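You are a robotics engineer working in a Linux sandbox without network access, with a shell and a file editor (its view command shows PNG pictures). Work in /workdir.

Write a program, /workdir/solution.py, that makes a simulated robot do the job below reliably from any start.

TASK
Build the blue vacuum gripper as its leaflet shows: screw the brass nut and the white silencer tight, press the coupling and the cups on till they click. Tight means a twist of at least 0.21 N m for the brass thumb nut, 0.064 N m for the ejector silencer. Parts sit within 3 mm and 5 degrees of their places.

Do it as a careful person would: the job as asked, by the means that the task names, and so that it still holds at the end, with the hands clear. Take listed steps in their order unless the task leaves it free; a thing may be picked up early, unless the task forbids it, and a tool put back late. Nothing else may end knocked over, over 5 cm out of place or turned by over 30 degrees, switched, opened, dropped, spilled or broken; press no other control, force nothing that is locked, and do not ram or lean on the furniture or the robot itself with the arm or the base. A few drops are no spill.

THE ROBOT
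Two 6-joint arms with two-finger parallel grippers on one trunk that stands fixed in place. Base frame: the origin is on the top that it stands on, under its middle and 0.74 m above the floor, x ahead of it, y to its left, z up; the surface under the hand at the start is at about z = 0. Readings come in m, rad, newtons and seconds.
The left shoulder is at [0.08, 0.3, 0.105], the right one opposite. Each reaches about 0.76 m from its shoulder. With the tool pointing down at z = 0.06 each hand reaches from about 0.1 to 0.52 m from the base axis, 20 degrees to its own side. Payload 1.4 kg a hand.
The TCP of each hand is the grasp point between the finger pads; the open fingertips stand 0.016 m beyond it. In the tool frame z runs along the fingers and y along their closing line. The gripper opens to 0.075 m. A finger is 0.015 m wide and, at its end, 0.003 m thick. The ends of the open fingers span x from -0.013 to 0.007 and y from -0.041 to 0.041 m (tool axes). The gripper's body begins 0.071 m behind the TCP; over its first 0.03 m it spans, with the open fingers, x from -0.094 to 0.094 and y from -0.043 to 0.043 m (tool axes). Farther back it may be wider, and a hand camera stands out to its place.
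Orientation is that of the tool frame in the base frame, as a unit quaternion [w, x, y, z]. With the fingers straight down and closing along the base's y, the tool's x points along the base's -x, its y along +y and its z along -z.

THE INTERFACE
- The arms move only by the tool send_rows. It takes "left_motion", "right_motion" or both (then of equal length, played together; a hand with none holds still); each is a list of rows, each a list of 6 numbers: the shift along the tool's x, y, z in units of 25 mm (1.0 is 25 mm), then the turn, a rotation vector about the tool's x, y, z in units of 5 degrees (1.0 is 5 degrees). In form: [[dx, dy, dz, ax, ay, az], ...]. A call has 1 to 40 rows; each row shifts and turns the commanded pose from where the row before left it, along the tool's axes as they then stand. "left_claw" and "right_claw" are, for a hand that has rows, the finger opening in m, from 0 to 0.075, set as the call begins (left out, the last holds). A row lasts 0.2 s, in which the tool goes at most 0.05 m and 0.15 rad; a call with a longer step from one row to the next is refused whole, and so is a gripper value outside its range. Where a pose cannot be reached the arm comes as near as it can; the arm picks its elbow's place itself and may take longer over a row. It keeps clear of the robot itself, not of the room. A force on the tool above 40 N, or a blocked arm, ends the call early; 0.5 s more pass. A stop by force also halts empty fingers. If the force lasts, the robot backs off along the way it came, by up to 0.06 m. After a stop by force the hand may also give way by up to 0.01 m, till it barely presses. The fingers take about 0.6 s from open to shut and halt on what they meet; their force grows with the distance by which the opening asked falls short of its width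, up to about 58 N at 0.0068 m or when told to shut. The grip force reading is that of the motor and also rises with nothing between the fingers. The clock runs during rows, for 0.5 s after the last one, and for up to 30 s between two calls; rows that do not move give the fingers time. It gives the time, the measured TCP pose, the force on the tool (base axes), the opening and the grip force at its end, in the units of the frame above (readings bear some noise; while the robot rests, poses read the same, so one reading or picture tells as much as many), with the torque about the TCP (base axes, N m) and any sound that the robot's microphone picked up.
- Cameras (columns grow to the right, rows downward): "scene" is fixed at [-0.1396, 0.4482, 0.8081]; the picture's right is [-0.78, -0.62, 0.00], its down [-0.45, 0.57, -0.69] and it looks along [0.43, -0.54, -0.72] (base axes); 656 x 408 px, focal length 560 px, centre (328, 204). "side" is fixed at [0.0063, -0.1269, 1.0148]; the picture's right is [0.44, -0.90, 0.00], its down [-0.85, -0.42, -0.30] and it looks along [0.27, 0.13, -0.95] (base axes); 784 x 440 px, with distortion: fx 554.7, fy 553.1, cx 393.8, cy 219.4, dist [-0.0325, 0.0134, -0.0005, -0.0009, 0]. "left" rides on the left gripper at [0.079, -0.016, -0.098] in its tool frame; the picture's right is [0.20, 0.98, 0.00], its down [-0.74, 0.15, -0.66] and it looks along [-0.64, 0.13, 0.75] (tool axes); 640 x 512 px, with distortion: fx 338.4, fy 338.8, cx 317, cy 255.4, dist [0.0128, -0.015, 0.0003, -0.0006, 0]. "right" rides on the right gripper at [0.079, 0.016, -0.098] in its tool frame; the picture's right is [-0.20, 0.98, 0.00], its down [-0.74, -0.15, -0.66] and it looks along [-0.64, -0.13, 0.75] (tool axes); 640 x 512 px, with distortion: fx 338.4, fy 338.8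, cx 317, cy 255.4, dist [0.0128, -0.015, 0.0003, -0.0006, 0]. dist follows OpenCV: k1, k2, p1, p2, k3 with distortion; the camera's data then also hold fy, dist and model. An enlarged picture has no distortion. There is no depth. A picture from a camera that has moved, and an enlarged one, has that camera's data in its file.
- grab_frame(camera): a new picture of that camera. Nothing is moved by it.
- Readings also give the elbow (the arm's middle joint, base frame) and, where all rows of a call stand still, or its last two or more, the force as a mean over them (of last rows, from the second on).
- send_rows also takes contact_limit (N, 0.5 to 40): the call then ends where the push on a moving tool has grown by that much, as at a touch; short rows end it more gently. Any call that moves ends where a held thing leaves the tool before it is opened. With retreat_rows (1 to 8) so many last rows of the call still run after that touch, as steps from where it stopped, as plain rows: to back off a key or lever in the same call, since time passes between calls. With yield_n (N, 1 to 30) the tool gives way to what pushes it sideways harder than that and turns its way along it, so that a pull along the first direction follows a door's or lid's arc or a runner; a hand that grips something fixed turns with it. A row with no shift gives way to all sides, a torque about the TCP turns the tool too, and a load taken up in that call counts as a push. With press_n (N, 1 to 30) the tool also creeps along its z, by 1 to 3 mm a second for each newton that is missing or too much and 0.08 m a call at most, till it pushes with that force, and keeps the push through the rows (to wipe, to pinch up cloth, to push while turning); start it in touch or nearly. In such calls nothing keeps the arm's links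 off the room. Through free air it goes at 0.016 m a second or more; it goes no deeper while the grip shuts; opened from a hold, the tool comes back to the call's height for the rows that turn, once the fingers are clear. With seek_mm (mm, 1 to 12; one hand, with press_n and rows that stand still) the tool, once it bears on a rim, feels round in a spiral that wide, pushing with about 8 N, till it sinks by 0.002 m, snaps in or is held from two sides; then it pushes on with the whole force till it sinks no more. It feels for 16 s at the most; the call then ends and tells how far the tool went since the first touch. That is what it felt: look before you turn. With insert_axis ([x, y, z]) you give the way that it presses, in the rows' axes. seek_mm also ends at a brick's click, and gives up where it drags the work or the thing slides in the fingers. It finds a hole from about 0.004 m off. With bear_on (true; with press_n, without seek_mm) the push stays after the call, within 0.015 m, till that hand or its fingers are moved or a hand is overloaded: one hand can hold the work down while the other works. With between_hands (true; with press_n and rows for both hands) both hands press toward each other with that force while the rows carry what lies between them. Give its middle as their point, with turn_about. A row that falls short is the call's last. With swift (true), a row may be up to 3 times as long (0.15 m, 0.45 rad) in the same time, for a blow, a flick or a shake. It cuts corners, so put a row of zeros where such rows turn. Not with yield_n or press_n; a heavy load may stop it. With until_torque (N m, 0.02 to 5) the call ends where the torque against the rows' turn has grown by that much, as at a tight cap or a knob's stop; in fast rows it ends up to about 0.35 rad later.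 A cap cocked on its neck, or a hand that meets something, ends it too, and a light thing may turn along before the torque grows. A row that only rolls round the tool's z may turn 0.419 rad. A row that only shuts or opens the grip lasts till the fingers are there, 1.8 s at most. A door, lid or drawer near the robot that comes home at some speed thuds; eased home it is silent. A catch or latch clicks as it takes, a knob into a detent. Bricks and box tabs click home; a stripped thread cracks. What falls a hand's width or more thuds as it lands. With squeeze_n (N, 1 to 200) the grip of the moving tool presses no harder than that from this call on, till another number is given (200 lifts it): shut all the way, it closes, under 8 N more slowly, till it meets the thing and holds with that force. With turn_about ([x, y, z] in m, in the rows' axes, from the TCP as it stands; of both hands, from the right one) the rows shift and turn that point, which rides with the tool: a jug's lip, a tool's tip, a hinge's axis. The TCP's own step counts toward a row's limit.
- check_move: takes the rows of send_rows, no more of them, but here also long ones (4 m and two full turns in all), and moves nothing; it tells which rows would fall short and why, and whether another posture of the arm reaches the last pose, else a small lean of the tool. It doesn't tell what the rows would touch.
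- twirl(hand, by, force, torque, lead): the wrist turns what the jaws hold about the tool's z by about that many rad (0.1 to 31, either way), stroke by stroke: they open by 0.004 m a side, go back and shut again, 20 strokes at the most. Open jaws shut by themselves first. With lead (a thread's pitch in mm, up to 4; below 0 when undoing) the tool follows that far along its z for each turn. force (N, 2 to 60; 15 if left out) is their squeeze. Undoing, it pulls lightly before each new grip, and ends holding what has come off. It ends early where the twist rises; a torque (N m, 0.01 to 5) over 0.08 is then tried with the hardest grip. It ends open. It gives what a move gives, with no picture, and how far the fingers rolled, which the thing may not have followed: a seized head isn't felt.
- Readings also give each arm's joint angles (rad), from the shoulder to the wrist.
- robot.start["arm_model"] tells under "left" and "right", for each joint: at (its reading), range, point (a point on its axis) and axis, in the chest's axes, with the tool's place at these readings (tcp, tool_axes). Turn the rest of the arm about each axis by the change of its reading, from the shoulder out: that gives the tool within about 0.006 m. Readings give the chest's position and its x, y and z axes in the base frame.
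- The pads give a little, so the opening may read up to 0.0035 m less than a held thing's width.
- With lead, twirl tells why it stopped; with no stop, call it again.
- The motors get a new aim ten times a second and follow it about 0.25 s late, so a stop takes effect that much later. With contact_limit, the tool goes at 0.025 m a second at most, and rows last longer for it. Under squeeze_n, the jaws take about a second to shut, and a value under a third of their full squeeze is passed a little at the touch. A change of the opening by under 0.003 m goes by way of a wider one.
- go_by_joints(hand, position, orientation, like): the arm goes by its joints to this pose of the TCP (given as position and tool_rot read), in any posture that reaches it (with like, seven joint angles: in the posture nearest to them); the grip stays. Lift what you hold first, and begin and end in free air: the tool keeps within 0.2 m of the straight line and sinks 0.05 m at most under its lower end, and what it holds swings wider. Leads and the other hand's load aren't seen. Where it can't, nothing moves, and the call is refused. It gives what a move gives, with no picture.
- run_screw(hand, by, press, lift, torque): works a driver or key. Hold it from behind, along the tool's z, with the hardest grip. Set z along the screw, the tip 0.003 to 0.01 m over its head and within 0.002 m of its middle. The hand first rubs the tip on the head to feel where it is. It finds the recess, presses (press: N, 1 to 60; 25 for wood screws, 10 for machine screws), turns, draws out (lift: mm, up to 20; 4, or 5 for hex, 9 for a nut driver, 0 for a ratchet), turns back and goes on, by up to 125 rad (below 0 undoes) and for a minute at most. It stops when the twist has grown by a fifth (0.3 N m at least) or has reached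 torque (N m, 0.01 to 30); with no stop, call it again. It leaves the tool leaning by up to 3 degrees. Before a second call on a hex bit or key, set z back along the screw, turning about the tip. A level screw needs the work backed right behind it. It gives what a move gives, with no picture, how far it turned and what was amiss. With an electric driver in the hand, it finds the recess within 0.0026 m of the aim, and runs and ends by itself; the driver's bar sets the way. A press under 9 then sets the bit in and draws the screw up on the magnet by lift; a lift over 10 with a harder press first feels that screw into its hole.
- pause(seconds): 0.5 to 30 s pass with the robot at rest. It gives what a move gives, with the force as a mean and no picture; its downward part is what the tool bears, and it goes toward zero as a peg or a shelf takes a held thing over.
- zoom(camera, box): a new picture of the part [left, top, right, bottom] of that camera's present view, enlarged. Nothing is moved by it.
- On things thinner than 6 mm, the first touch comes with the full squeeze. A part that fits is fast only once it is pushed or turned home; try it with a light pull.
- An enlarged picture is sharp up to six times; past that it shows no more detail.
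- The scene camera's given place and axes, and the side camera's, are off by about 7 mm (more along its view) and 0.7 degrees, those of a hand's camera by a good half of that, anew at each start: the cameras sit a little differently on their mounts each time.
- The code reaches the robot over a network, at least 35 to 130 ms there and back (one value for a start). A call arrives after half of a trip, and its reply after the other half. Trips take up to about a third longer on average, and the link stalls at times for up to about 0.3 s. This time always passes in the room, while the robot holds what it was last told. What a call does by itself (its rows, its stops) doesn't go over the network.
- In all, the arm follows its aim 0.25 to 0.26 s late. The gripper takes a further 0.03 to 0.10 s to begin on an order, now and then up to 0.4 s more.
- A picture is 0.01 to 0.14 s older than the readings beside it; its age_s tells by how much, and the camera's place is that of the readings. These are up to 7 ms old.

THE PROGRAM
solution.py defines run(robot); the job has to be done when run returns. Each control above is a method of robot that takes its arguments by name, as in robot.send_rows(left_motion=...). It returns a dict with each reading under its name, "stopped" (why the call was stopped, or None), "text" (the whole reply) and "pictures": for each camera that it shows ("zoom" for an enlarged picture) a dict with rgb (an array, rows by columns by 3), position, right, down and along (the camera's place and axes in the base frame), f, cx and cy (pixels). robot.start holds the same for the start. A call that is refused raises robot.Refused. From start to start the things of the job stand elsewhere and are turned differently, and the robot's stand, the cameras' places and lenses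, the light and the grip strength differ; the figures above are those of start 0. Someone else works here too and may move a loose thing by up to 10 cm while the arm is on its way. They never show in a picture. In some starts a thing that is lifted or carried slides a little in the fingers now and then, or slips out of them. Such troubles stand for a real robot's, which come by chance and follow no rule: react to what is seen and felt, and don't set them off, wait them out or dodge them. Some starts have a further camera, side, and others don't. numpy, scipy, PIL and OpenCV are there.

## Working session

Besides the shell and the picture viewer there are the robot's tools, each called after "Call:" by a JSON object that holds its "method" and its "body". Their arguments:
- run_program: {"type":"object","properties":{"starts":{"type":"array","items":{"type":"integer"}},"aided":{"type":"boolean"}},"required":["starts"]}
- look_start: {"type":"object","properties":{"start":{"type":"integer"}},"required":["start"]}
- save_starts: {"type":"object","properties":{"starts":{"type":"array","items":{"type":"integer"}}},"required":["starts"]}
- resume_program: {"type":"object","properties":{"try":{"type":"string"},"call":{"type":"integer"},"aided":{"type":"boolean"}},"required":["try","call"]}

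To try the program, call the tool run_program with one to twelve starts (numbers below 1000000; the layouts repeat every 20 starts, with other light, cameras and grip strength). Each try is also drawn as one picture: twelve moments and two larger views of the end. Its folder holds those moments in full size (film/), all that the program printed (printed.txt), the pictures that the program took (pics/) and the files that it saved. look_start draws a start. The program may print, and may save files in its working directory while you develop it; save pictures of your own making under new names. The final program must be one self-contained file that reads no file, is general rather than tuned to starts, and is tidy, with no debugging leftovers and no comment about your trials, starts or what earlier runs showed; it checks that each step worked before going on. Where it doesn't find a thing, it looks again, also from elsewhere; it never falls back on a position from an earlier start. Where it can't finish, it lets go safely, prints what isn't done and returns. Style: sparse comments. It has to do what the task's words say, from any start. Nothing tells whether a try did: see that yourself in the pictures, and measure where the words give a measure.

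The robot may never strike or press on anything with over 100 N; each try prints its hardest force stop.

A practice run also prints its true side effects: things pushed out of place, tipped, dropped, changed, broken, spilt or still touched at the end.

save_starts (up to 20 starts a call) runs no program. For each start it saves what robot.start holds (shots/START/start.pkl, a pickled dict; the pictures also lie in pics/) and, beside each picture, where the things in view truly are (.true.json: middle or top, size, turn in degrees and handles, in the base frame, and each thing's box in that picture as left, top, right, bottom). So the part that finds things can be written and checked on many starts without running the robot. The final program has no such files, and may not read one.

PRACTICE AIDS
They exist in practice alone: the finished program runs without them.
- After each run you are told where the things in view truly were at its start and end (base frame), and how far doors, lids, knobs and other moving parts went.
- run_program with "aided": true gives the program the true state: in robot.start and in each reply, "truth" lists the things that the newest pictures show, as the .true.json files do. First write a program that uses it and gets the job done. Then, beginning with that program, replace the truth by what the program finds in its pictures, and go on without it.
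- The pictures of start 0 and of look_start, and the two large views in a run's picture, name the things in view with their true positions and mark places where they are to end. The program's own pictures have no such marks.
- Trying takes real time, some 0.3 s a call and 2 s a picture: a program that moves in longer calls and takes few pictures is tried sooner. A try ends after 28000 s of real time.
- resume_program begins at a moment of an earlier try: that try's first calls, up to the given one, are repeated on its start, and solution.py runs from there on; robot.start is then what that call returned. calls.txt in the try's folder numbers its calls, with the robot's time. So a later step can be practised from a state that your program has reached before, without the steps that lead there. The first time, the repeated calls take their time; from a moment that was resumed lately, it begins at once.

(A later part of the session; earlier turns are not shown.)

```bash
cd /workdir; cat dev/p3_arm.py dev/p4_cell.py
```

```text
# ---------------------------------------------------------------- arms

JOINTS = [0, 1, 3, 4, 5, 6]
FRICTION = np.array([4, 10, 8, 7, 7, 6]) * 1e-3  # how far each motor trails its aim, rad
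STIFFNESS = np.array([80, 80, 80, 10, 10, 10.0])  # N m for each rad that a motor is off its aim
PLAY = np.array([1.7, 0.7, 0.3, 0.6, 1.2, 0.5]) * 1e-3  # how far each link trails its motor, rad
SAG = np.array([0, 13.3, -8.1, 103, 90, 0]) * 1e-3  # rad for each kg m that a joint bears
MASSES = np.triu(np.tile([1.0, 0.6, 0.4, 0.9], (6, 1)), -1)
# What is unknown at each start: joint offsets, the arm's footing, the camera's seat.
SPREAD = np.r_[0.012, 0.015, 0.015, 0.05, 0.03, 0.06, [1.5 * MM] * 3, 6e-3, 6e-3, 3e-3, [4 * MM] * 3, [5e-3] * 3]
STILL = [0.0] * 6
WIDEST = 0.075
PAD = np.array([0.7, 0, 9]) * MM  # the middle of the pads' ends, in the tool frame


def finger_section(h):
    """The corners (x, y from the pad, z) of a finger at h mm from its tip."""
    thick = np.interp(h, [0, 28, 51, 87], [2.8, 7.7, 17.4, 28])
    return np.array([(x, y, 16.4 - h) for x in (7, -5.6 - 0.86 * h) for y in (0, thick)]) * MM


FINGER = [Block(np.r_[finger_section(a), finger_section(b)]) for a, b in ((0, 28), (28, 87))]
FINGER_OUTLINE = np.array([(7.0, 17.4, -35), (6.8, 7.7, -11.5), (6.6, 2.8, 16.6), (6.2, 0, 15.6), (-5.4, 0, 15.4),
                           (-28.7, 0.56, -12)]) * MM
FINGER_POINTS = np.vstack([np.linspace(section[k], section[k + 2], 3 + h // 9) for k in (0, 1)
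                           for h in (0, 4, 8, 13, 18, 24, 30, 37, 45, 54, 64, 75, 87) for section in [finger_section(h)]])
PALM = box((-92, 10), (-47, 47), (-101, -70))
FOOT = Lathe([(42, 0), (42, 60), (58, 60), (58, 150)])
FOOT_PLATE = box((-38, 38), (-104, 104), (0, 3))


def read_pose(reply, side):
    w, x, y, z = reply[side + '_tool_rot']
    return frame(reply[side + '_position'], Rotation.from_quat([x, y, z, w]).as_matrix())


def both_fingers(points, opening):
    return [(points + SIDEWAYS * opening / 2) * [1, side, 1] for side in (1, -1)]


def reachable(q):
    return np.isfinite(q).all(-1)


class Arm:
    """One arm. Joint angles are as read; poses are true ones, by way of the calibration."""

    def __init__(self, robot, side):
        self.robot, self.side = robot, side
        self.inward = 1 if side == 'right' else -1
        model, chest = robot.start['arm_model'][side], np.array(robot.start['chest position'])
        self.rest, self.limits = np.array(model['at'])[JOINTS], np.array(model['range'])[JOINTS]
        self.points, self.axes = np.array(model['point'])[JOINTS] + chest, unit(np.array(model['axis'])[JOINTS])
        self.rest_tool = frame(model['tcp'] + chest, squared(model['tool_axes']))
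        self.spans = np.diff(np.r_[self.points, [self.rest_tool[:3, 3]]], axis=0)[..., None]
        self.lens = View(robot.start['pictures'][side])
        self.given_mount = inverse(read_pose(robot.start, side)) @ self.lens.pose
        self.errors, self.seat, self.seat_weight = np.zeros(18), np.zeros(6), np.zeros((6, 6))
        self.seated, self.sightings = False, []
        self.drag = np.zeros(6)  # which way friction holds each joint back, -1 to 1
        self.heard = ''
        self.read(robot.start)
        self.aim = self.motor
        self.held = None  # a Thing, in the tool frame

    # -- geometry

    def chain(self, q):
        """The tool's pose, and each joint's point and axis."""
        turns = rot(self.axes * (q - self.rest)[..., None])
        for k in range(1, 6):
            turns[..., k, :, :] = turns[..., k - 1, :, :] @ turns[..., k, :, :]
        spans = (turns @ self.spans)[..., 0]
        ends = self.points[0] + np.cumsum(spans, -2)
        tool = frame(ends[..., 5, :], turns[..., 5, :, :] @ self.rest_tool[:3, :3])
        return tool, ends - spans, (turns @ self.axes[..., None])[..., 0]

    def invert(self, pose, q=None):
        """The angles for a pose; NaN where there are none."""
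        if q is None:
            wrist = apply(pose, [-0.044, 0, -0.17]) - self.points[0]
            bearing = np.arctan2(wrist[..., 1], wrist[..., 0])
            roll = (bearing - np.arctan2(pose[..., 1, 1], pose[..., 0, 1]) + 1.5 * np.pi) % (2 * np.pi) - np.pi
            q = np.stack(np.broadcast_arrays(bearing * self.inward, 0.2, 1.6, 1.2, np.pi / 2, roll * self.inward), -1)
        for _ in range(16):
            tool, points, axes = self.chain(q)
            miss = difference(pose, tool)
            found = np.abs(miss).max(-1) < 2e-5
            if found.all():
                break
            slope = np.concatenate([cross(axes, tool[..., None, :3, 3] - points), axes], -1)
            step = np.linalg.solve(slope @ slope.swapaxes(-1, -2) + 1e-7 * np.eye(6), slope @ miss[..., None])[..., 0]
            q = q + step / np.maximum(1, 2 * np.abs(step).max(-1, keepdims=True))
        return np.where(found[..., None], q, np.nan)

    def bend(self, q, errors):
        tool, points, axes = self.chain(q)
        weights = np.concatenate([points[..., 2:5, :], apply(tool, [0, 0, -0.11])[..., None, :]], -2)
        levers = ((weights[..., None, :, :] - points[..., None, :]) * cross(axes, UP)[..., None, :]).sum(-1)
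        return errors[..., :6] + SAG * (levers * MASSES).sum(-1)

    def footing(self, errors):
        """Where the arm stands, given that its tool starts about where it is read."""
        bent = self.chain(self.rest + self.bend(self.rest, errors))[0]
        return nudged(frame(self.rest_tool[:3, 3] + 1.8 * MM * UP), errors[..., 6:12]) @ frame(-bent[..., :3, 3])

    def tool(self, q=None, errors=None):
        q, errors = self.q if q is None else q, self.errors if errors is None else errors
        return self.footing(errors) @ self.chain(q + self.bend(q, errors))[0]

    def camera(self, q=None, errors=None):
        return self.tool(q, errors) @ nudged(self.given_mount, (self.errors if errors is None else errors)[..., 12:])

    def joints_for(self, pose, seed=None, margin=0.03):
        """The angles that put the tool there; NaN where it is out of reach."""
        true = self.invert(inverse(self.footing(self.errors)) @ pose, seed)
        q = true - self.bend(true - self.bend(true, self.errors), self.errors)
        within = (q > self.limits[:, 0] + margin) & (q < self.limits[:, 1] - margin)
        return np.where(within.all(-1, keepdims=True), q, np.nan)

    def limbs(self, q):
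        """Balls that cover the camera, the wrist, the forearm and the upper arm."""
        footing = self.footing(self.errors)
        tool, points, axes = self.chain(q + self.bend(q, self.errors))
        near = np.array([(86, 16 * self.inward, -106), (60, 10 * self.inward, -105), (30, 0, -105), (-44, 0, -110),
                         (-44, 0, -150)]) * MM
        motor = points[..., 4:5, :] - axes[..., 4:5, :] * self.inward * np.array([[-0.04], [0.01], [0.048]])
        share = np.linspace(0, 1, 6)[:, None]
        rods = [points[..., k:k + 1, :] * (1 - share) + points[..., k - 1:k, :] * share for k in (3, 2)]
        radii = np.r_[20, 13, 15, 40, 36, 40, 42, 40, 45, [38] * 4, 55, 55, [42] * 4, 48] * MM
        return apply(footing, np.concatenate([apply(tool, near), motor, *rods], -2)), radii

    def gaps(self, q, things, opening, load=None):
        """The least gap between the arm, with its load, and the things or its own foot."""
        points = np.vstack([PALM.corners] + both_fingers(FINGER_POINTS, opening))
        if load is not None:
            points = np.r_[points, apply(load.pose, load.shape.corners[::1 + len(load.shape.corners) // 60])]
            points = np.r_[points, apply(load.pose, load.shape.edges(UP)[::3, :3])]
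        hand, (limbs, radii) = apply(self.tool(q), points), self.limbs(q)
        floor = np.r_[np.zeros(16), np.full(len(points) - 8, -4 * MM)]  # fingers and load may skim the mat
        own = clearance(np.concatenate([limbs[..., :8, :], hand], -2), np.r_[radii[:8], np.zeros(len(points))],
                        things + self.foot()[:1], floor)
        return np.minimum(own, clearance(limbs[..., 8:-2, :], radii[8:-2], things))

    def foot(self):
        return [Thing('arm', shape, frame(self.points[0] * [1, 1, 0])) for shape in (FOOT, FOOT_PLATE)]

    def fingers(self, tool=None):
        return [Thing('finger', Block(points), self.tool() if tool is None else tool) for block in FINGER
                for points in both_fingers(block.corners, self.width)]

    def bulk(self, q=None):
        """The whole arm, as things that are in the way or in the picture; the camera comes last."""
        q = self.q if q is None else q
        tool, (limbs, radii) = self.tool(q), self.limbs(q)
        balls = [Thing('arm', Balls(limbs[some], radii[some]), frame()) for some in (slice(3, None), slice(3))]
        return self.fingers(tool) + [Thing('arm', PALM, tool)] + self.foot() + balls

    # -- calibration

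    def calibrate(self, body, free=False):
        """Finds the errors that best explain the sightings of the body; with free, the body's pose too."""
        q, seen, weights = (np.array(column) for column in zip(*self.sightings))
        spread = np.r_[SPREAD, np.array([0.05, 0.05, 1 * MM, 0.01, 0.01, 0.1]) if free else np.full(6, 1e-6)]
        x = np.r_[self.errors, np.zeros(6)]
        for _ in range(4):
            tries = x + np.r_[[np.zeros(24)], np.eye(24) * 1e-6][:, None]
            miss = difference(self.camera(q, tries[..., :18]) @ seen, nudged(body, tries[..., 18:]))
            miss = (weights @ miss[..., None])[..., 0]
            miss = (miss / np.sqrt(1 + (miss[0] ** 2).sum(-1, keepdims=True) / 20)).reshape(25, -1)
            slope = (miss[1:] - miss[0]) / 1e-6
            curve, pull = slope @ slope.T + np.diag(1 / spread ** 2), slope @ miss[0] + x / spread ** 2
            curve[12:18, 12:18] += self.seat_weight
            pull[12:18] += self.seat_weight @ (x[12:18] - self.seat)
            x = x - np.linalg.solve(curve, pull)
        self.errors = x[:18]
        return nudged(body, x[18:])

    def find_seat(self):
        """Finds how the camera sits on the hand, from the outline of the open fingers."""
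        view = self.look(apply(self.tool(), [0, 0, -0.005]), 0.1)
        view.pose = self.given_mount
        edges = [line_edge(a, b, 1.2 * MM)[1:-1] if norm(a - b) > 4 * MM else line_edge(a, b, 0.4 * MM)[1:-1]
                 for corners in both_fingers(FINGER_OUTLINE, self.width) for a, b in zip(corners, corners[1:])]
        jaws = Block(np.eye(4)[:, :3] * MM + 0.2 * UP, np.vstack(edges))
        pivot = frame(self.given_mount[:3, 3])
        jaws.lines[:, :3] -= pivot[:3, 3]
        fit = fit_pose([view], [Thing('fingers', jaws, pivot)], (), 11 * MM, (5 * MM, 5e-3), 4 * MM)
        fit = fit_pose([view], [Thing('fingers', jaws, fit.pose)], (), 0, (5 * MM, 5e-3), 0.8 * MM)
        show(view, 'seat', [Thing('fingers', jaws, fit.pose)], text=f'{fit.support:.2f}')  #D
        if fit.support < 0.6:
            return False
        self.seat = difference(pivot @ inverse(fit.pose) @ self.given_mount, self.given_mount)
        self.seat_weight = np.linalg.inv(np.linalg.inv(fit.information + np.diag(1 / SPREAD[12:] ** 2))
                                         + np.diag([0.15 * MM] * 3 + [1e-4] * 3) ** 2)
        self.errors[12:] = self.seat
        note('seat', self.side, self.seat * 1e3, fit.support)  #D
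        return True

    # -- moving

    def read(self, reply):
        self.reply = reply
        angles = np.array(reply[self.side + '_joint angles'])[JOINTS]
        refined = self.invert(read_pose(reply, self.side), angles)
        self.motor = refined if reachable(refined) else angles
        self.width = reply[self.side + '_grip_width']
        self.force = np.array(reply.get(self.side + '_mean force', reply[self.side + '_contact_force']))
        self.moment = np.array(reply[self.side + '_moment'])
        self.heard += str(reply.get('heard', ''))

    @property
    def q(self):
        return self.motor - self.drag * PLAY

    def rows(self, aims, swift):
        rows, last = [], self.chain(self.aim)[0]
        for goal in self.chain(np.array(aims))[0]:
            step = difference(goal, last)
            count = int(1 + max(norm(step[:3]) / 0.045, norm(step[3:]) / (0.4 if swift else 0.145)))
            for _ in range(count):
                rows.append(np.r_[step[:3] @ last[:3, :3] / 0.025, step[3:] @ last[:3, :3] / (5 * DEG)] / count)
                last = nudged(last, step / count)
        return [row.tolist() for row in rows]

    def send(self, rows, opening=None, **options):
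        if opening is not None:
            options[self.side + '_claw'] = float(np.clip(opening, 0, WIDEST))
        for k in range(0, len(rows), 40):
            try:
                self.read(self.robot.send_rows(**{self.side + '_motion': rows[k:k + 40]}, **options))
            except self.robot.Refused as refusal:
                self.lost_aim()
                raise Trouble(f'a move was refused: {refusal}')
            if self.reply['stopped']:
                self.lost_aim()
                raise Trouble(f'the {self.side} arm was stopped: {self.reply["stopped"]}')

    def lost_aim(self):
        self.aim, self.drag = self.motor, np.zeros(6)

    def drive(self, aims, drag, opening=None, wait=0, touching=False, **options):
        """Sends the motors through these aims. In free air, where they come to rest tells where the command is."""
        self.send(self.rows(aims, options.get('swift')) + [STILL] * wait, opening, **options)
        self.aim, self.drag = aims[-1], drag
        if not touching:
            likely = self.motor + drag * FRICTION
            self.aim = likely + np.clip(0.4 * (self.aim - likely), -3e-3, 3e-3)

    def correct(self, shift):
        """Takes note that the command lies that far from where it was thought to be."""
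        aim = self.invert(shifted(self.chain(self.aim)[0], shift), self.aim)
        if reachable(aim):
            self.aim = aim

    def bearing(self, q):
        """How far each motor must be led to push down with one newton on what the fingers hold."""
        tool, points, axes = self.chain(q + self.bend(q, self.errors))
        point = apply(tool, PAD if self.held is None else self.held.middle)
        return -cross(axes, point[..., None, :] - points)[..., 2] / STIFFNESS

    def follow(self, path, opening=None, wait=0, push=0.0, **options):
        """Runs through joint angles, leading each joint by as much as its friction holds it back."""
        last, drag, aims = self.q, self.drag, []
        for q in path:
            drag = drag + (np.sign(q - last) - drag) * np.clip(np.abs(q - last) / 1.5e-3 - 0.3, 0, 1)
            aims.append(q + drag * (FRICTION + PLAY))
            last = q
        self.drive(aims + push * self.bearing(path), drag, opening, wait, **options)
        note('  moved', len(path), difference(self.tool(), self.tool(last)) * 1e3, 'F', self.force, 'M', self.moment, 'w', self.width * 1e3, self.reply['stopped'], level=1)  #D

    def path(self, poses):
< truncated lines 275-386 >
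...ed, self.body)

    def fixtures(self):
        if self.body is None:
            return [POLE]
        return [POLE] + self.assembly() + placed(NEIGHBOURS + [card.thing for card in self.leaflets], self.body)

    def other(self, arm):
        return self.arms[arm is self.arms[0]]

    def obstacles(self, arm, but=None):
        """What is in this arm's way while the other one is parked."""
        other = self.other(arm)
        return self.fixtures() + [thing for thing in self.loose if thing is not but] + other.bulk(self.parking(other))

    # -- moving about

    def parking(self, arm):
        bearing = -arm.inward * (0.2 if self.body is None else 0.9)
        return arm.joints_for(hand_pose(arm.points[0] * [1, 1, 0] + rot(UP * bearing) @ [0.16, 0, 0.19], bearing, 0.2))

    def raised(self, arm, q):
        """Joint angles over q, with the hand leaning outward as far as the wrist needs it."""
        tool = arm.tool(q)
        outward = cross(unit((tool[:3, 3] - arm.points[0]) * [1, 1, 0]), UP)
        rise, tilt = grid([0.02, 0.045, 0.075, 0.11], np.array([0, 5, 10, 16, 24, 34]) * DEG)
        options = arm.joints_for(nudged(tool, np.c_[np.outer(rise, UP), np.outer(tilt, outward)]), q)
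        return [row[reachable(row)][0] for row in options.reshape(4, -1, 6) if reachable(row).any()]

    def route(self, arm, goal, opening):
        """Corners of a short free way to the goal, if possible higher than any loose part can stand."""
        things = self.fixtures() + self.loose + self.other(arm).bulk()
        ends = np.array([arm.q, goal])
        room, places = arm.gaps(ends, things, opening, arm.held), arm.tool(ends)[:, :3, 3]
        known = {}

        def free(a, b):
            key = a.tobytes() + b.tobytes()
            if key not in known:
                path = arm.sweep(a, b, 0.012)
                far = norm(arm.tool(path)[:, None, :3, 3] - places)
                need = np.minimum((0.8 * room - 1 * MM + 0.2 * far).min(1), 12 * MM)
                need = np.minimum(need, room.min() + need.clip(0))
                known[key] = (arm.gaps(path, things, opening, arm.held) > need).all()
            return known[key]

        def length(way):
            corners = arm.tool(np.array(way))[:, :3, 3]
            return len(way) + norm(np.diff(corners, axis=0)).sum() + 0.3 * (corners[1:-1, 2] < 0.07).sum()

        starts, goals = ([q] + self.raised(arm, q) for q in ends)
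        folded = [np.r_[q[0], self.parking(arm)[1:5], q[5]] for q in ends]
        ways = [[ends[0], a, b, goal] for a in starts for b in goals]
        ways += [[ends[0], a, *middle, b, goal] for a in starts[1:] or starts for b in goals[1:] or goals
                 for middle in (folded[:1], folded[1:], [np.mean(folded, axis=0)], folded)]
        for way in sorted(ways, key=length):
            legs = [(a, b) for a, b in zip(way, way[1:]) if (a != b).any()]
            if all(free(a, b) for a, b in sorted(legs, key=lambda leg: norm(leg[0] - leg[1]))):
                return [b for _, b in legs]
        raise Trouble(f'no free way for the {arm.side} arm')

    def go(self, arm, goal, opening=None):
        if not reachable(goal):
            raise Trouble(f'the {arm.side} arm cannot reach the place')
        way = self.route(arm, goal, max(arm.width, opening or 0))
        note('travel', arm.side, len(way), arm.tool(goal)[:3, 3], level=1)  #D
        for corner in way:
            arm.follow(arm.sweep(arm.q, corner, 0.025 if arm.held else 0.036), opening, wait=1)

    def park(self, arm):
        if np.abs(self.parking(arm) - arm.q).max() > 0.1:
            self.go(arm, self.parking(arm))

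    def travel(self, arm, goal, opening=None):
        self.park(self.other(arm))
        self.go(arm, goal, opening)

    # -- finding the body

    def sight_body(self, arm, view, others, wide=False):
        """Fits the body in a hand camera's picture and adds that to the arm's sightings."""
        things = placed(BODY, self.body)
        others = others + arm.fingers() + placed(self.fitted, self.body)
        fit = fit_pose([view], things, others, 5 * MM, (5 * MM, 1.5 * DEG), 2.5 * MM)
        if wide and fit.support < 0.75:
            fit = max(fit, search_pose(view, things, others), key=lambda fit: fit.support)
        fit = fit_pose([view], placed(BODY, fit.pose), others, 0, (5 * MM, 2 * DEG), 1 * MM)
        show(view, 'body', placed(BODY, fit.pose), others, f'{fit.support:.2f} {fit.count}')  #D
        note('body', arm.side, round(fit.support, 2), fit.count, difference(fit.pose, self.body) * 1e3)  #D
        if fit.support < 0.55 or fit.count < (60 if wide else 40):
            return None
        spread = 2 * np.linalg.inv(fit.information + np.eye(6)) + np.diag([0.4 * MM] * 3 + [2e-3] * 3) ** 2
        arm.sightings.append((view.q, inverse(view.pose) @ fit.pose, np.linalg.cholesky(np.linalg.inv(spread)).T))
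        return fit.pose

    def guess_body(self, view):
        """The pose of the biggest blue top that is about as long as the body."""
        _, labels = cv2.connectedComponents(view.colours()['blue'].astype(np.uint8))
        best, pose = 0, None
        for k in np.flatnonzero(np.bincount(labels.ravel())[1:] > 500) + 1:
            points = view.on_level(np.argwhere(labels == k)[:, ::-1], BODY_TOP - 3 * MM)[:, :2]
            middle, size, angle = cv2.minAreaRect(points.astype(np.float32))
            if 0.16 < max(size) < 0.27 and 0.05 < min(size) < 0.13 and len(points) > best:
                yaw = (angle + 90 * (size[0] > size[1]) + 90) % 180 - 90
                best, pose = len(points), frame([*middle, BODY_TOP]) @ spun(yaw * DEG)
        return pose

    def find_body(self):
        arm = self.arms[0]
        for reach, bearing, yaw, tilt in ((0.17, 30, 40, 15), (0.17, 55, 65, 15), (0.2, 10, 15, 15), (0.24, 40, 40, 25),
                                          (0.2, 55, 40, 5), (0.2, 20, 60, 5), (0.28, 55, 70, 25)):
            place = arm.points[0] * [1, 1, 0] + rot(UP * bearing * DEG) @ [reach, 0, 0.17]
            self.go(arm, arm.joints_for(hand_pose(place, yaw * DEG, tilt * DEG)))
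            view = arm.look()
            show(view, 'find')  #D
            arm.seated = arm.seated or arm.find_seat()
            self.body = self.guess_body(view)
            if self.body is not None:
                seen = self.sight_body(arm, arm.look(self.body[:3, 3], 0.22), [], wide=True)
                if seen is not None:
                    self.body = arm.calibrate(frame([*seen[:2, 3], BODY_TOP]), free=True)
                    return
            self.body = None
        raise Trouble('the blue body was not found')

    def calibrate(self, arm):
        """Views the body from three postures that differ as much as they can."""
        q, cameras = self.viewpoints(arm)
        marks = apply(self.body, BODY[0].shape.corners[:4])
        worth = []
        for arm.lens.pose in cameras:
            pixels = arm.lens.pixel(marks)
            shown = arm.lens.shows(pixels, 25) & (pixels[:, 1] < 235) & (arm.lens.depth(marks) > 0.05)
            way = arm.lens.eye - self.body[:3, 3]
            worth.append(shown.mean() ** 2 * unit(way)[2] / max(norm(way), 0.2))
        worth = np.array(worth)
        for _ in range(8):
            if len(arm.sightings) >= 3 and arm.seated:
                break
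            novelty = np.min([norm(q - seen[0]) for seen in arm.sightings] + [np.ones(len(q))], axis=0)
            best = np.argmax(worth * novelty)
            worth[norm(q - q[best]) < 0.2] = 0
            try:
                self.travel(arm, q[best])
            except Trouble:
                continue
            arm.seated = arm.seated or arm.find_seat()
            if self.sight_body(arm, arm.look(self.body[:3, 3], 0.2), [], wide=True) is not None:
                first = arm is self.arms[0]
                self.body = arm.calibrate(frame([*self.body[:2, 3], BODY_TOP]) if first else self.body, free=first)
                self.observe(arm)
        note('calibrated', arm.side, arm.errors * 1e3, difference(self.body, frame()) * 1e3)  #D
        if len(arm.sightings) < 2 or not arm.seated:
            raise Trouble(f'the {arm.side} hand could not be calibrated on the body')

    # -- finding the parts

    def viewpoints(self, arm):
        """Free postures high over the mat, and where the camera is in each."""
        if arm not in self.outlooks:
            reach, bearing, yaw, tilt, height = grid([0.16, 0.24, 0.32, 0.4], np.arange(-45, 106, 15) * arm.inward,
                                                     np.arange(-90, 91, 30), [0, 0.3], [0.145, 0.2])
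            places = arm.points[0] * [1, 1, 0] + (rot(np.outer(bearing * DEG, UP))[..., 0].T * reach).T
            q = arm.joints_for(hand_pose(places + np.outer(height, UP), (bearing + yaw) * DEG, tilt), margin=0.06)
            q = q[reachable(q)]
            self.outlooks[arm] = q[arm.gaps(q, self.obstacles(arm), WIDEST) > 25 * MM]
        return self.outlooks[arm], arm.camera(self.outlooks[arm])

    def room(self, points, things):
        """How far each place on the mat is from the fixtures and those things."""
        things = things + self.fixtures() + [arm.foot()[0] for arm in self.arms]
        return clearance(points[:, None] + np.outer([0, 0.02], UP), np.zeros(1), things, -1, 0.1)

    def lay_out_mat(self):
        x, y = grid(np.arange(-0.36, 0.26, 0.02), np.arange(TAPES[0] - 0.01, TAPES[1] + 0.02, 0.02))
        points = apply(self.body, np.c_[x, y, np.full(len(x), 0.012 - BODY_TOP)])
        self.places = points[(self.room(points, []) > 0) & (points[:, 0] > -0.02)]
        self.doubt = np.ones(len(self.places))

    def masks(self, arm, view, colours):
        """Which pixels nothing known stands in front of, and which of them show the mat."""
        own = arm.bulk()[:-1] + ([arm.held.at(arm.tool() @ arm.held.pose)] if arm.held else [])
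        free = ~view.cover(own + self.other(arm).bulk() + [POLE] + self.assembly(), 5)
        for card in self.leaflets:
            card.observe(view, self.body, colours, free)
        points = view.on_level(np.moveaxis(np.indices(view.size[::-1])[::-1], 0, -1), 0)
        across = apply(inverse(self.body), points)[..., 1]
        ground = free & ~view.cover(self.fixtures(), 5) & (norm(points - view.eye) < 0.6) & (points[..., 0] > -0.06)
        ground &= (across > TAPES[0] - 0.08) & (across < TAPES[1] + 0.08)
        for tape in TAPES:
            near = colours['brass'] & ground & (np.abs(across - tape) < 0.02)
            if near.any() and np.ptp(points[near][:, 0]) > 0.07:
                colours['brass'] &= np.abs(across - np.median(across[near])) > 7.5 * MM
        return free, ground

    def observe(self, arm):
        """Updates the loose parts from a whole picture."""
        view = arm.look()
        colours = view.colours()
        free, ground = self.masks(arm, view, colours)
        others = arm.fingers() + self.assembly()

        def confirmed(thing):
            """Whether the thing's edges are where they should be; a flat thing is moved onto them."""
            flat = thing.name in ('plate', 'rack')
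            spread = (5 * MM, 5 * MM, 1 * MM, 0.3 * DEG, 0.3 * DEG, 8 * DEG if flat else 1e-4)
            fit = fit_pose([view], [thing], others, (8 if flat else 4) * MM, spread, (5 if flat else 1.5) * MM)
            if flat and fit.support > 0.65 and fit.count > 55:
                thing.pose = fit.pose
            return fit.support > 0.65 and fit.count > 30

        for old in self.loose:
            if old.name in ('plate', 'rack') and view.lookup(free, old.middle) and confirmed(old):
                free &= ~view.cover([old], 4)
        found = [thing for thing in spot(view, colours, free, ground) if norm(thing.middle - view.eye) < 0.5]
        for old in list(self.loose):
            twin = next((new for new in found if norm(new.middle - old.middle) < 22 * MM), None)
            if twin is None:
                inner = (apply(old.pose, old.shape.corners) + 3 * old.middle) / 4
                if view.lookup(colours['mat'] & free, inner).mean() > 0.7 and not confirmed(old):
                    self.loose.remove(old)
            elif twin.name == old.name:
                if twin.score > old.score * (0.6 if norm(twin.middle - old.middle) > 12 * MM else 1):
                    old.pose, old.score = twin.pose, twin.score
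                found.remove(twin)
            elif twin.score > old.score and not confirmed(old):
                self.loose.remove(old)
            else:
                found.remove(twin)
        for thing in found:
            thing.score *= 1.3 if confirmed(thing) else 1
        self.loose += found
        self.doubt[view.lookup(ground, self.places, 8) & view.lookup(free, self.places + 0.02 * UP, 8)
                   & (norm(self.places - view.eye) < 0.45)] = 0
        show(view, 'observe', self.loose, free=ground)  #D
        note('observe', arm.side, round(self.doubt.sum()), [f'{t.name[:3]}{lean(t.pose) / DEG:.0f}' for t in self.loose])  #D

    def in_view(self, arm):
        """The places on the mat that the arm's lens should show past the fingers and the body."""
        pixels, way = arm.lens.pixel(self.places), arm.lens.eye - self.places
        beside = (pixels[:, 1] < 185) | (pixels[:, 1] < 330) & (np.abs(pixels[:, 0] - 320 + 45 * arm.inward) > 210)
        over = apply(inverse(self.body), self.places + way * 0.025 / way[:, 2:])
        return arm.lens.shows(pixels, 25) & beside & (norm(way) < 0.42) & (BODY[0].shape.gap(over) > 0.012)

    def survey(self, enough, least):
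        """Looks over the doubtful places until enough() holds or no view is worth that much."""
        for _ in range(16):
            if enough():
                break
            options = []
            for arm in self.arms:
                for q, arm.lens.pose in zip(*self.viewpoints(arm)):
                    shown = self.in_view(arm)
                    again = sum(arm is other and norm(q - seen) < 0.4 for other, seen in self.visited)
                    options.append((self.doubt @ shown / (1 + 0.1 * norm(q - arm.q) + 2 * again), arm, q, shown))
            worth, arm, q, shown = max(options, key=lambda option: option[0])
            if worth < least:
                break
            self.visited.append((arm, q))
            try:
                self.travel(arm, q, WIDEST)
            except Trouble:
                continue
            self.doubt[shown] *= 0.3
            self.observe(arm)
        return enough()

    def suspect(self, point, reach):
        """Calls for new looks around a point."""
        self.doubt = np.maximum(self.doubt, 3 / (1 + (norm(self.places - point) / reach) ** 4))

    def start(self):
        for arm in self.arms:
            arm.move(hand_pose(arm.tool()[:3, 3] * [0.65, 1, 0] + 0.14 * UP, 0.0), step=0.036, opening=WIDEST)
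            self.park(arm)
        self.find_body()
        self.lay_out_mat()
        for arm in self.arms:
            self.calibrate(arm)
```

```bash
cd /workdir; sed -n 272,339p dev/p3_arm.py; sed -n 1,52p dev/p4_cell.py
```

```text
        note('  moved', len(path), difference(self.tool(), self.tool(last)) * 1e3, 'F', self.force, 'M', self.moment, 'w', self.width * 1e3, self.reply['stopped'], level=1)  #D

    def path(self, poses):
        """Joint angles for poses near the present one."""
        q = self.joints_for(np.array(poses), self.q, margin=0.003)
        if not reachable(q).all():
            raise Trouble(f'the {self.side} arm cannot reach the place')
        return q

    def sweep(self, start, goal, step=0.036):
        """Joint angles evenly spaced from start to goal."""
        tools = self.chain(np.linspace(start, goal, 5))[0]
        ways = difference(tools[1:], tools[:-1])
        count = int(1 + 4 * max(norm(ways[:, :3]).max(), norm(ways[:, 3:]).max() * 0.277) / step)
        return np.linspace(start, goal, count + 1)[1:]

    def move(self, *corners, step=0.012, **options):
        """Goes straight from corner to corner."""
        poses = [self.tool()]
        for corner in corners:
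            way = difference(corner, poses[-1])
            poses += steps(poses[-1], corner, int(1 + max(norm(way[:3]) / step, norm(way[3:]) / 0.13)))
        self.follow(self.path(poses[1:]), **options)

    def ease(self, goals, tremor=(2.1, 0.5), push=0.0, touching=False):
        """Goes through poses near by, a row for each, with a fading tremor that keeps the joints from sticking.

        With push (N, for each row) it also bears straight down on what it holds."""
        aims = self.path(goals) + np.multiply.outer(push, self.bearing(self.q))
        swings = np.linspace(*tremor, len(aims) - 1) * (-1) ** np.arange(len(aims) - 1)
        aims[:-1] += np.outer(swings, FRICTION * [1, 1, -1, 1, 1, 1])
        self.drive(aims, np.zeros(6), touching=touching)
        note('  eased', difference(self.tool(), goals[-1]) * 1e3, 'F', self.force * 1.0, 'e', (aims[-1] - self.motor) * 1e3, self.reply['stopped'], level=1)  #D

    def settle(self, goal, within, tries=2):
        for _ in range(tries):
            miss = difference(self.tool(), goal)
            if norm(miss[:3] * [1, 1, 0.6]) > within or norm(miss[3:]) > 0.4 * DEG + 8 * within:
                self.ease(steps(self.tool(), goal, 3) + [goal] * 6)

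    def open(self, opening):
        self.held = None
        self.send([STILL] * 2, opening, squeeze_n=200)
        note('  open', opening, 'w', self.width * 1e3, 'F', self.force, level=1)  #D

    def shut(self, force):
        for _ in range(3):
            self.send([STILL] * 3, 0, squeeze_n=force)
            note('  shut', force, 'w', self.width * 1e3, self.reply[self.side + '_finger_force'], 'F', self.force, level=1)  #D
            if self.reply[self.side + '_finger_force'] > 0.7 * min(force, 40):
                break

    def look(self, around=None, size=0.0):
        """The hand camera's whole picture, or the part of it that spans that size around a point."""
        if around is None:
            picture = self.robot.grab_frame(camera=self.side)['pictures'][self.side]
        else:
            self.lens.pose = self.camera()
            half = np.clip(size * self.lens.scale(around) / 2, 43, 250) * np.array([1.25, 1])
            middle = np.clip(self.lens.pixel(around), half, self.lens.size - half)
            window = np.r_[middle - half, middle + half].tolist()
            picture = self.robot.zoom(camera=self.side, box=window)['pictures']['zoom']
        view = View(picture)
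        motor = self.invert(view.pose @ inverse(self.given_mount), self.motor)
        if reachable(motor):
            self.motor = motor
        view.pose, view.q = self.camera(), self.q
        return view


# ---------------------------------------------------------------- the bench

class Leaflet:
    """A card that leans back from its foot. Where it stands is narrowed down as it comes into view."""
    SHIFTS = np.array(grid(np.arange(-28, 29, 4), np.arange(-60, 61, 5), [0])).T * MM

    def __init__(self, foot, right, left):
        section = ((0, -44), (130, 225), (195, -44))
        self.corners = np.array([(foot + x, y, z) for y in (right, left) for x, z in section]) * MM
        along = np.linspace(right + 10, left - 10, 20)
        marks = [(foot + 5, y, -34, 1) for y in along] + [(foot - 8, y, -44, -1) for y in along]
        marks += [(foot + 10, end + way * side * step, -24, side) for end, way in ((right, 1), (left, -1))
                  for side in (1, -1) for step in range(3, 40, 6)]
        marks = np.array(marks, float)
        self.marks, self.pale = marks[:, :3] * MM + self.SHIFTS[:, None], marks[:, 3]
        self.votes = np.zeros(len(self.SHIFTS))
        self.update()

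    def update(self):
        x, y, _ = self.SHIFTS[self.votes > self.votes.max() - 3].T
        margins = np.array([(x.min() - 5 * MM, end, 0) for end in (y.min() - 4 * MM, y.max() + 4 * MM)])
        self.thing = Thing('leaflet', Block((self.corners + margins[:, None]).reshape(-1, 3)), frame())

    def observe(self, view, body, colours, free):
        points = apply(body, self.marks)
        wrong = np.where(self.pale > 0, view.lookup(colours['mat'] & free, points),
                         view.lookup(colours['pale'] & free, points))
        self.votes -= wrong.sum(1)
        self.update()


class Bench:
    """What is known of the bench, and the ways of the arms over it."""

    def __init__(self, robot):
        self.arms = [Arm(robot, side) for side in ('right', 'left')]
        self.body = None
        self.fitted = []  # parts on the body, in its frame
        self.loose = []
        self.leaflets = [Leaflet(*place) for place in LEAFLETS]
        self.places = self.doubt = None  # places on the mat, and how much each still needs a look
        self.outlooks, self.visited = {}, []

    def assembly(self):
        return placed(BODY + STAND + self.fitted, self.body)

    def fixtures(self):
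        if self.body is None:
            return [POLE]
        return [POLE] + self.assembly() + placed(NEIGHBOURS + [card.thing for card in self.leaflets], self.body)
```

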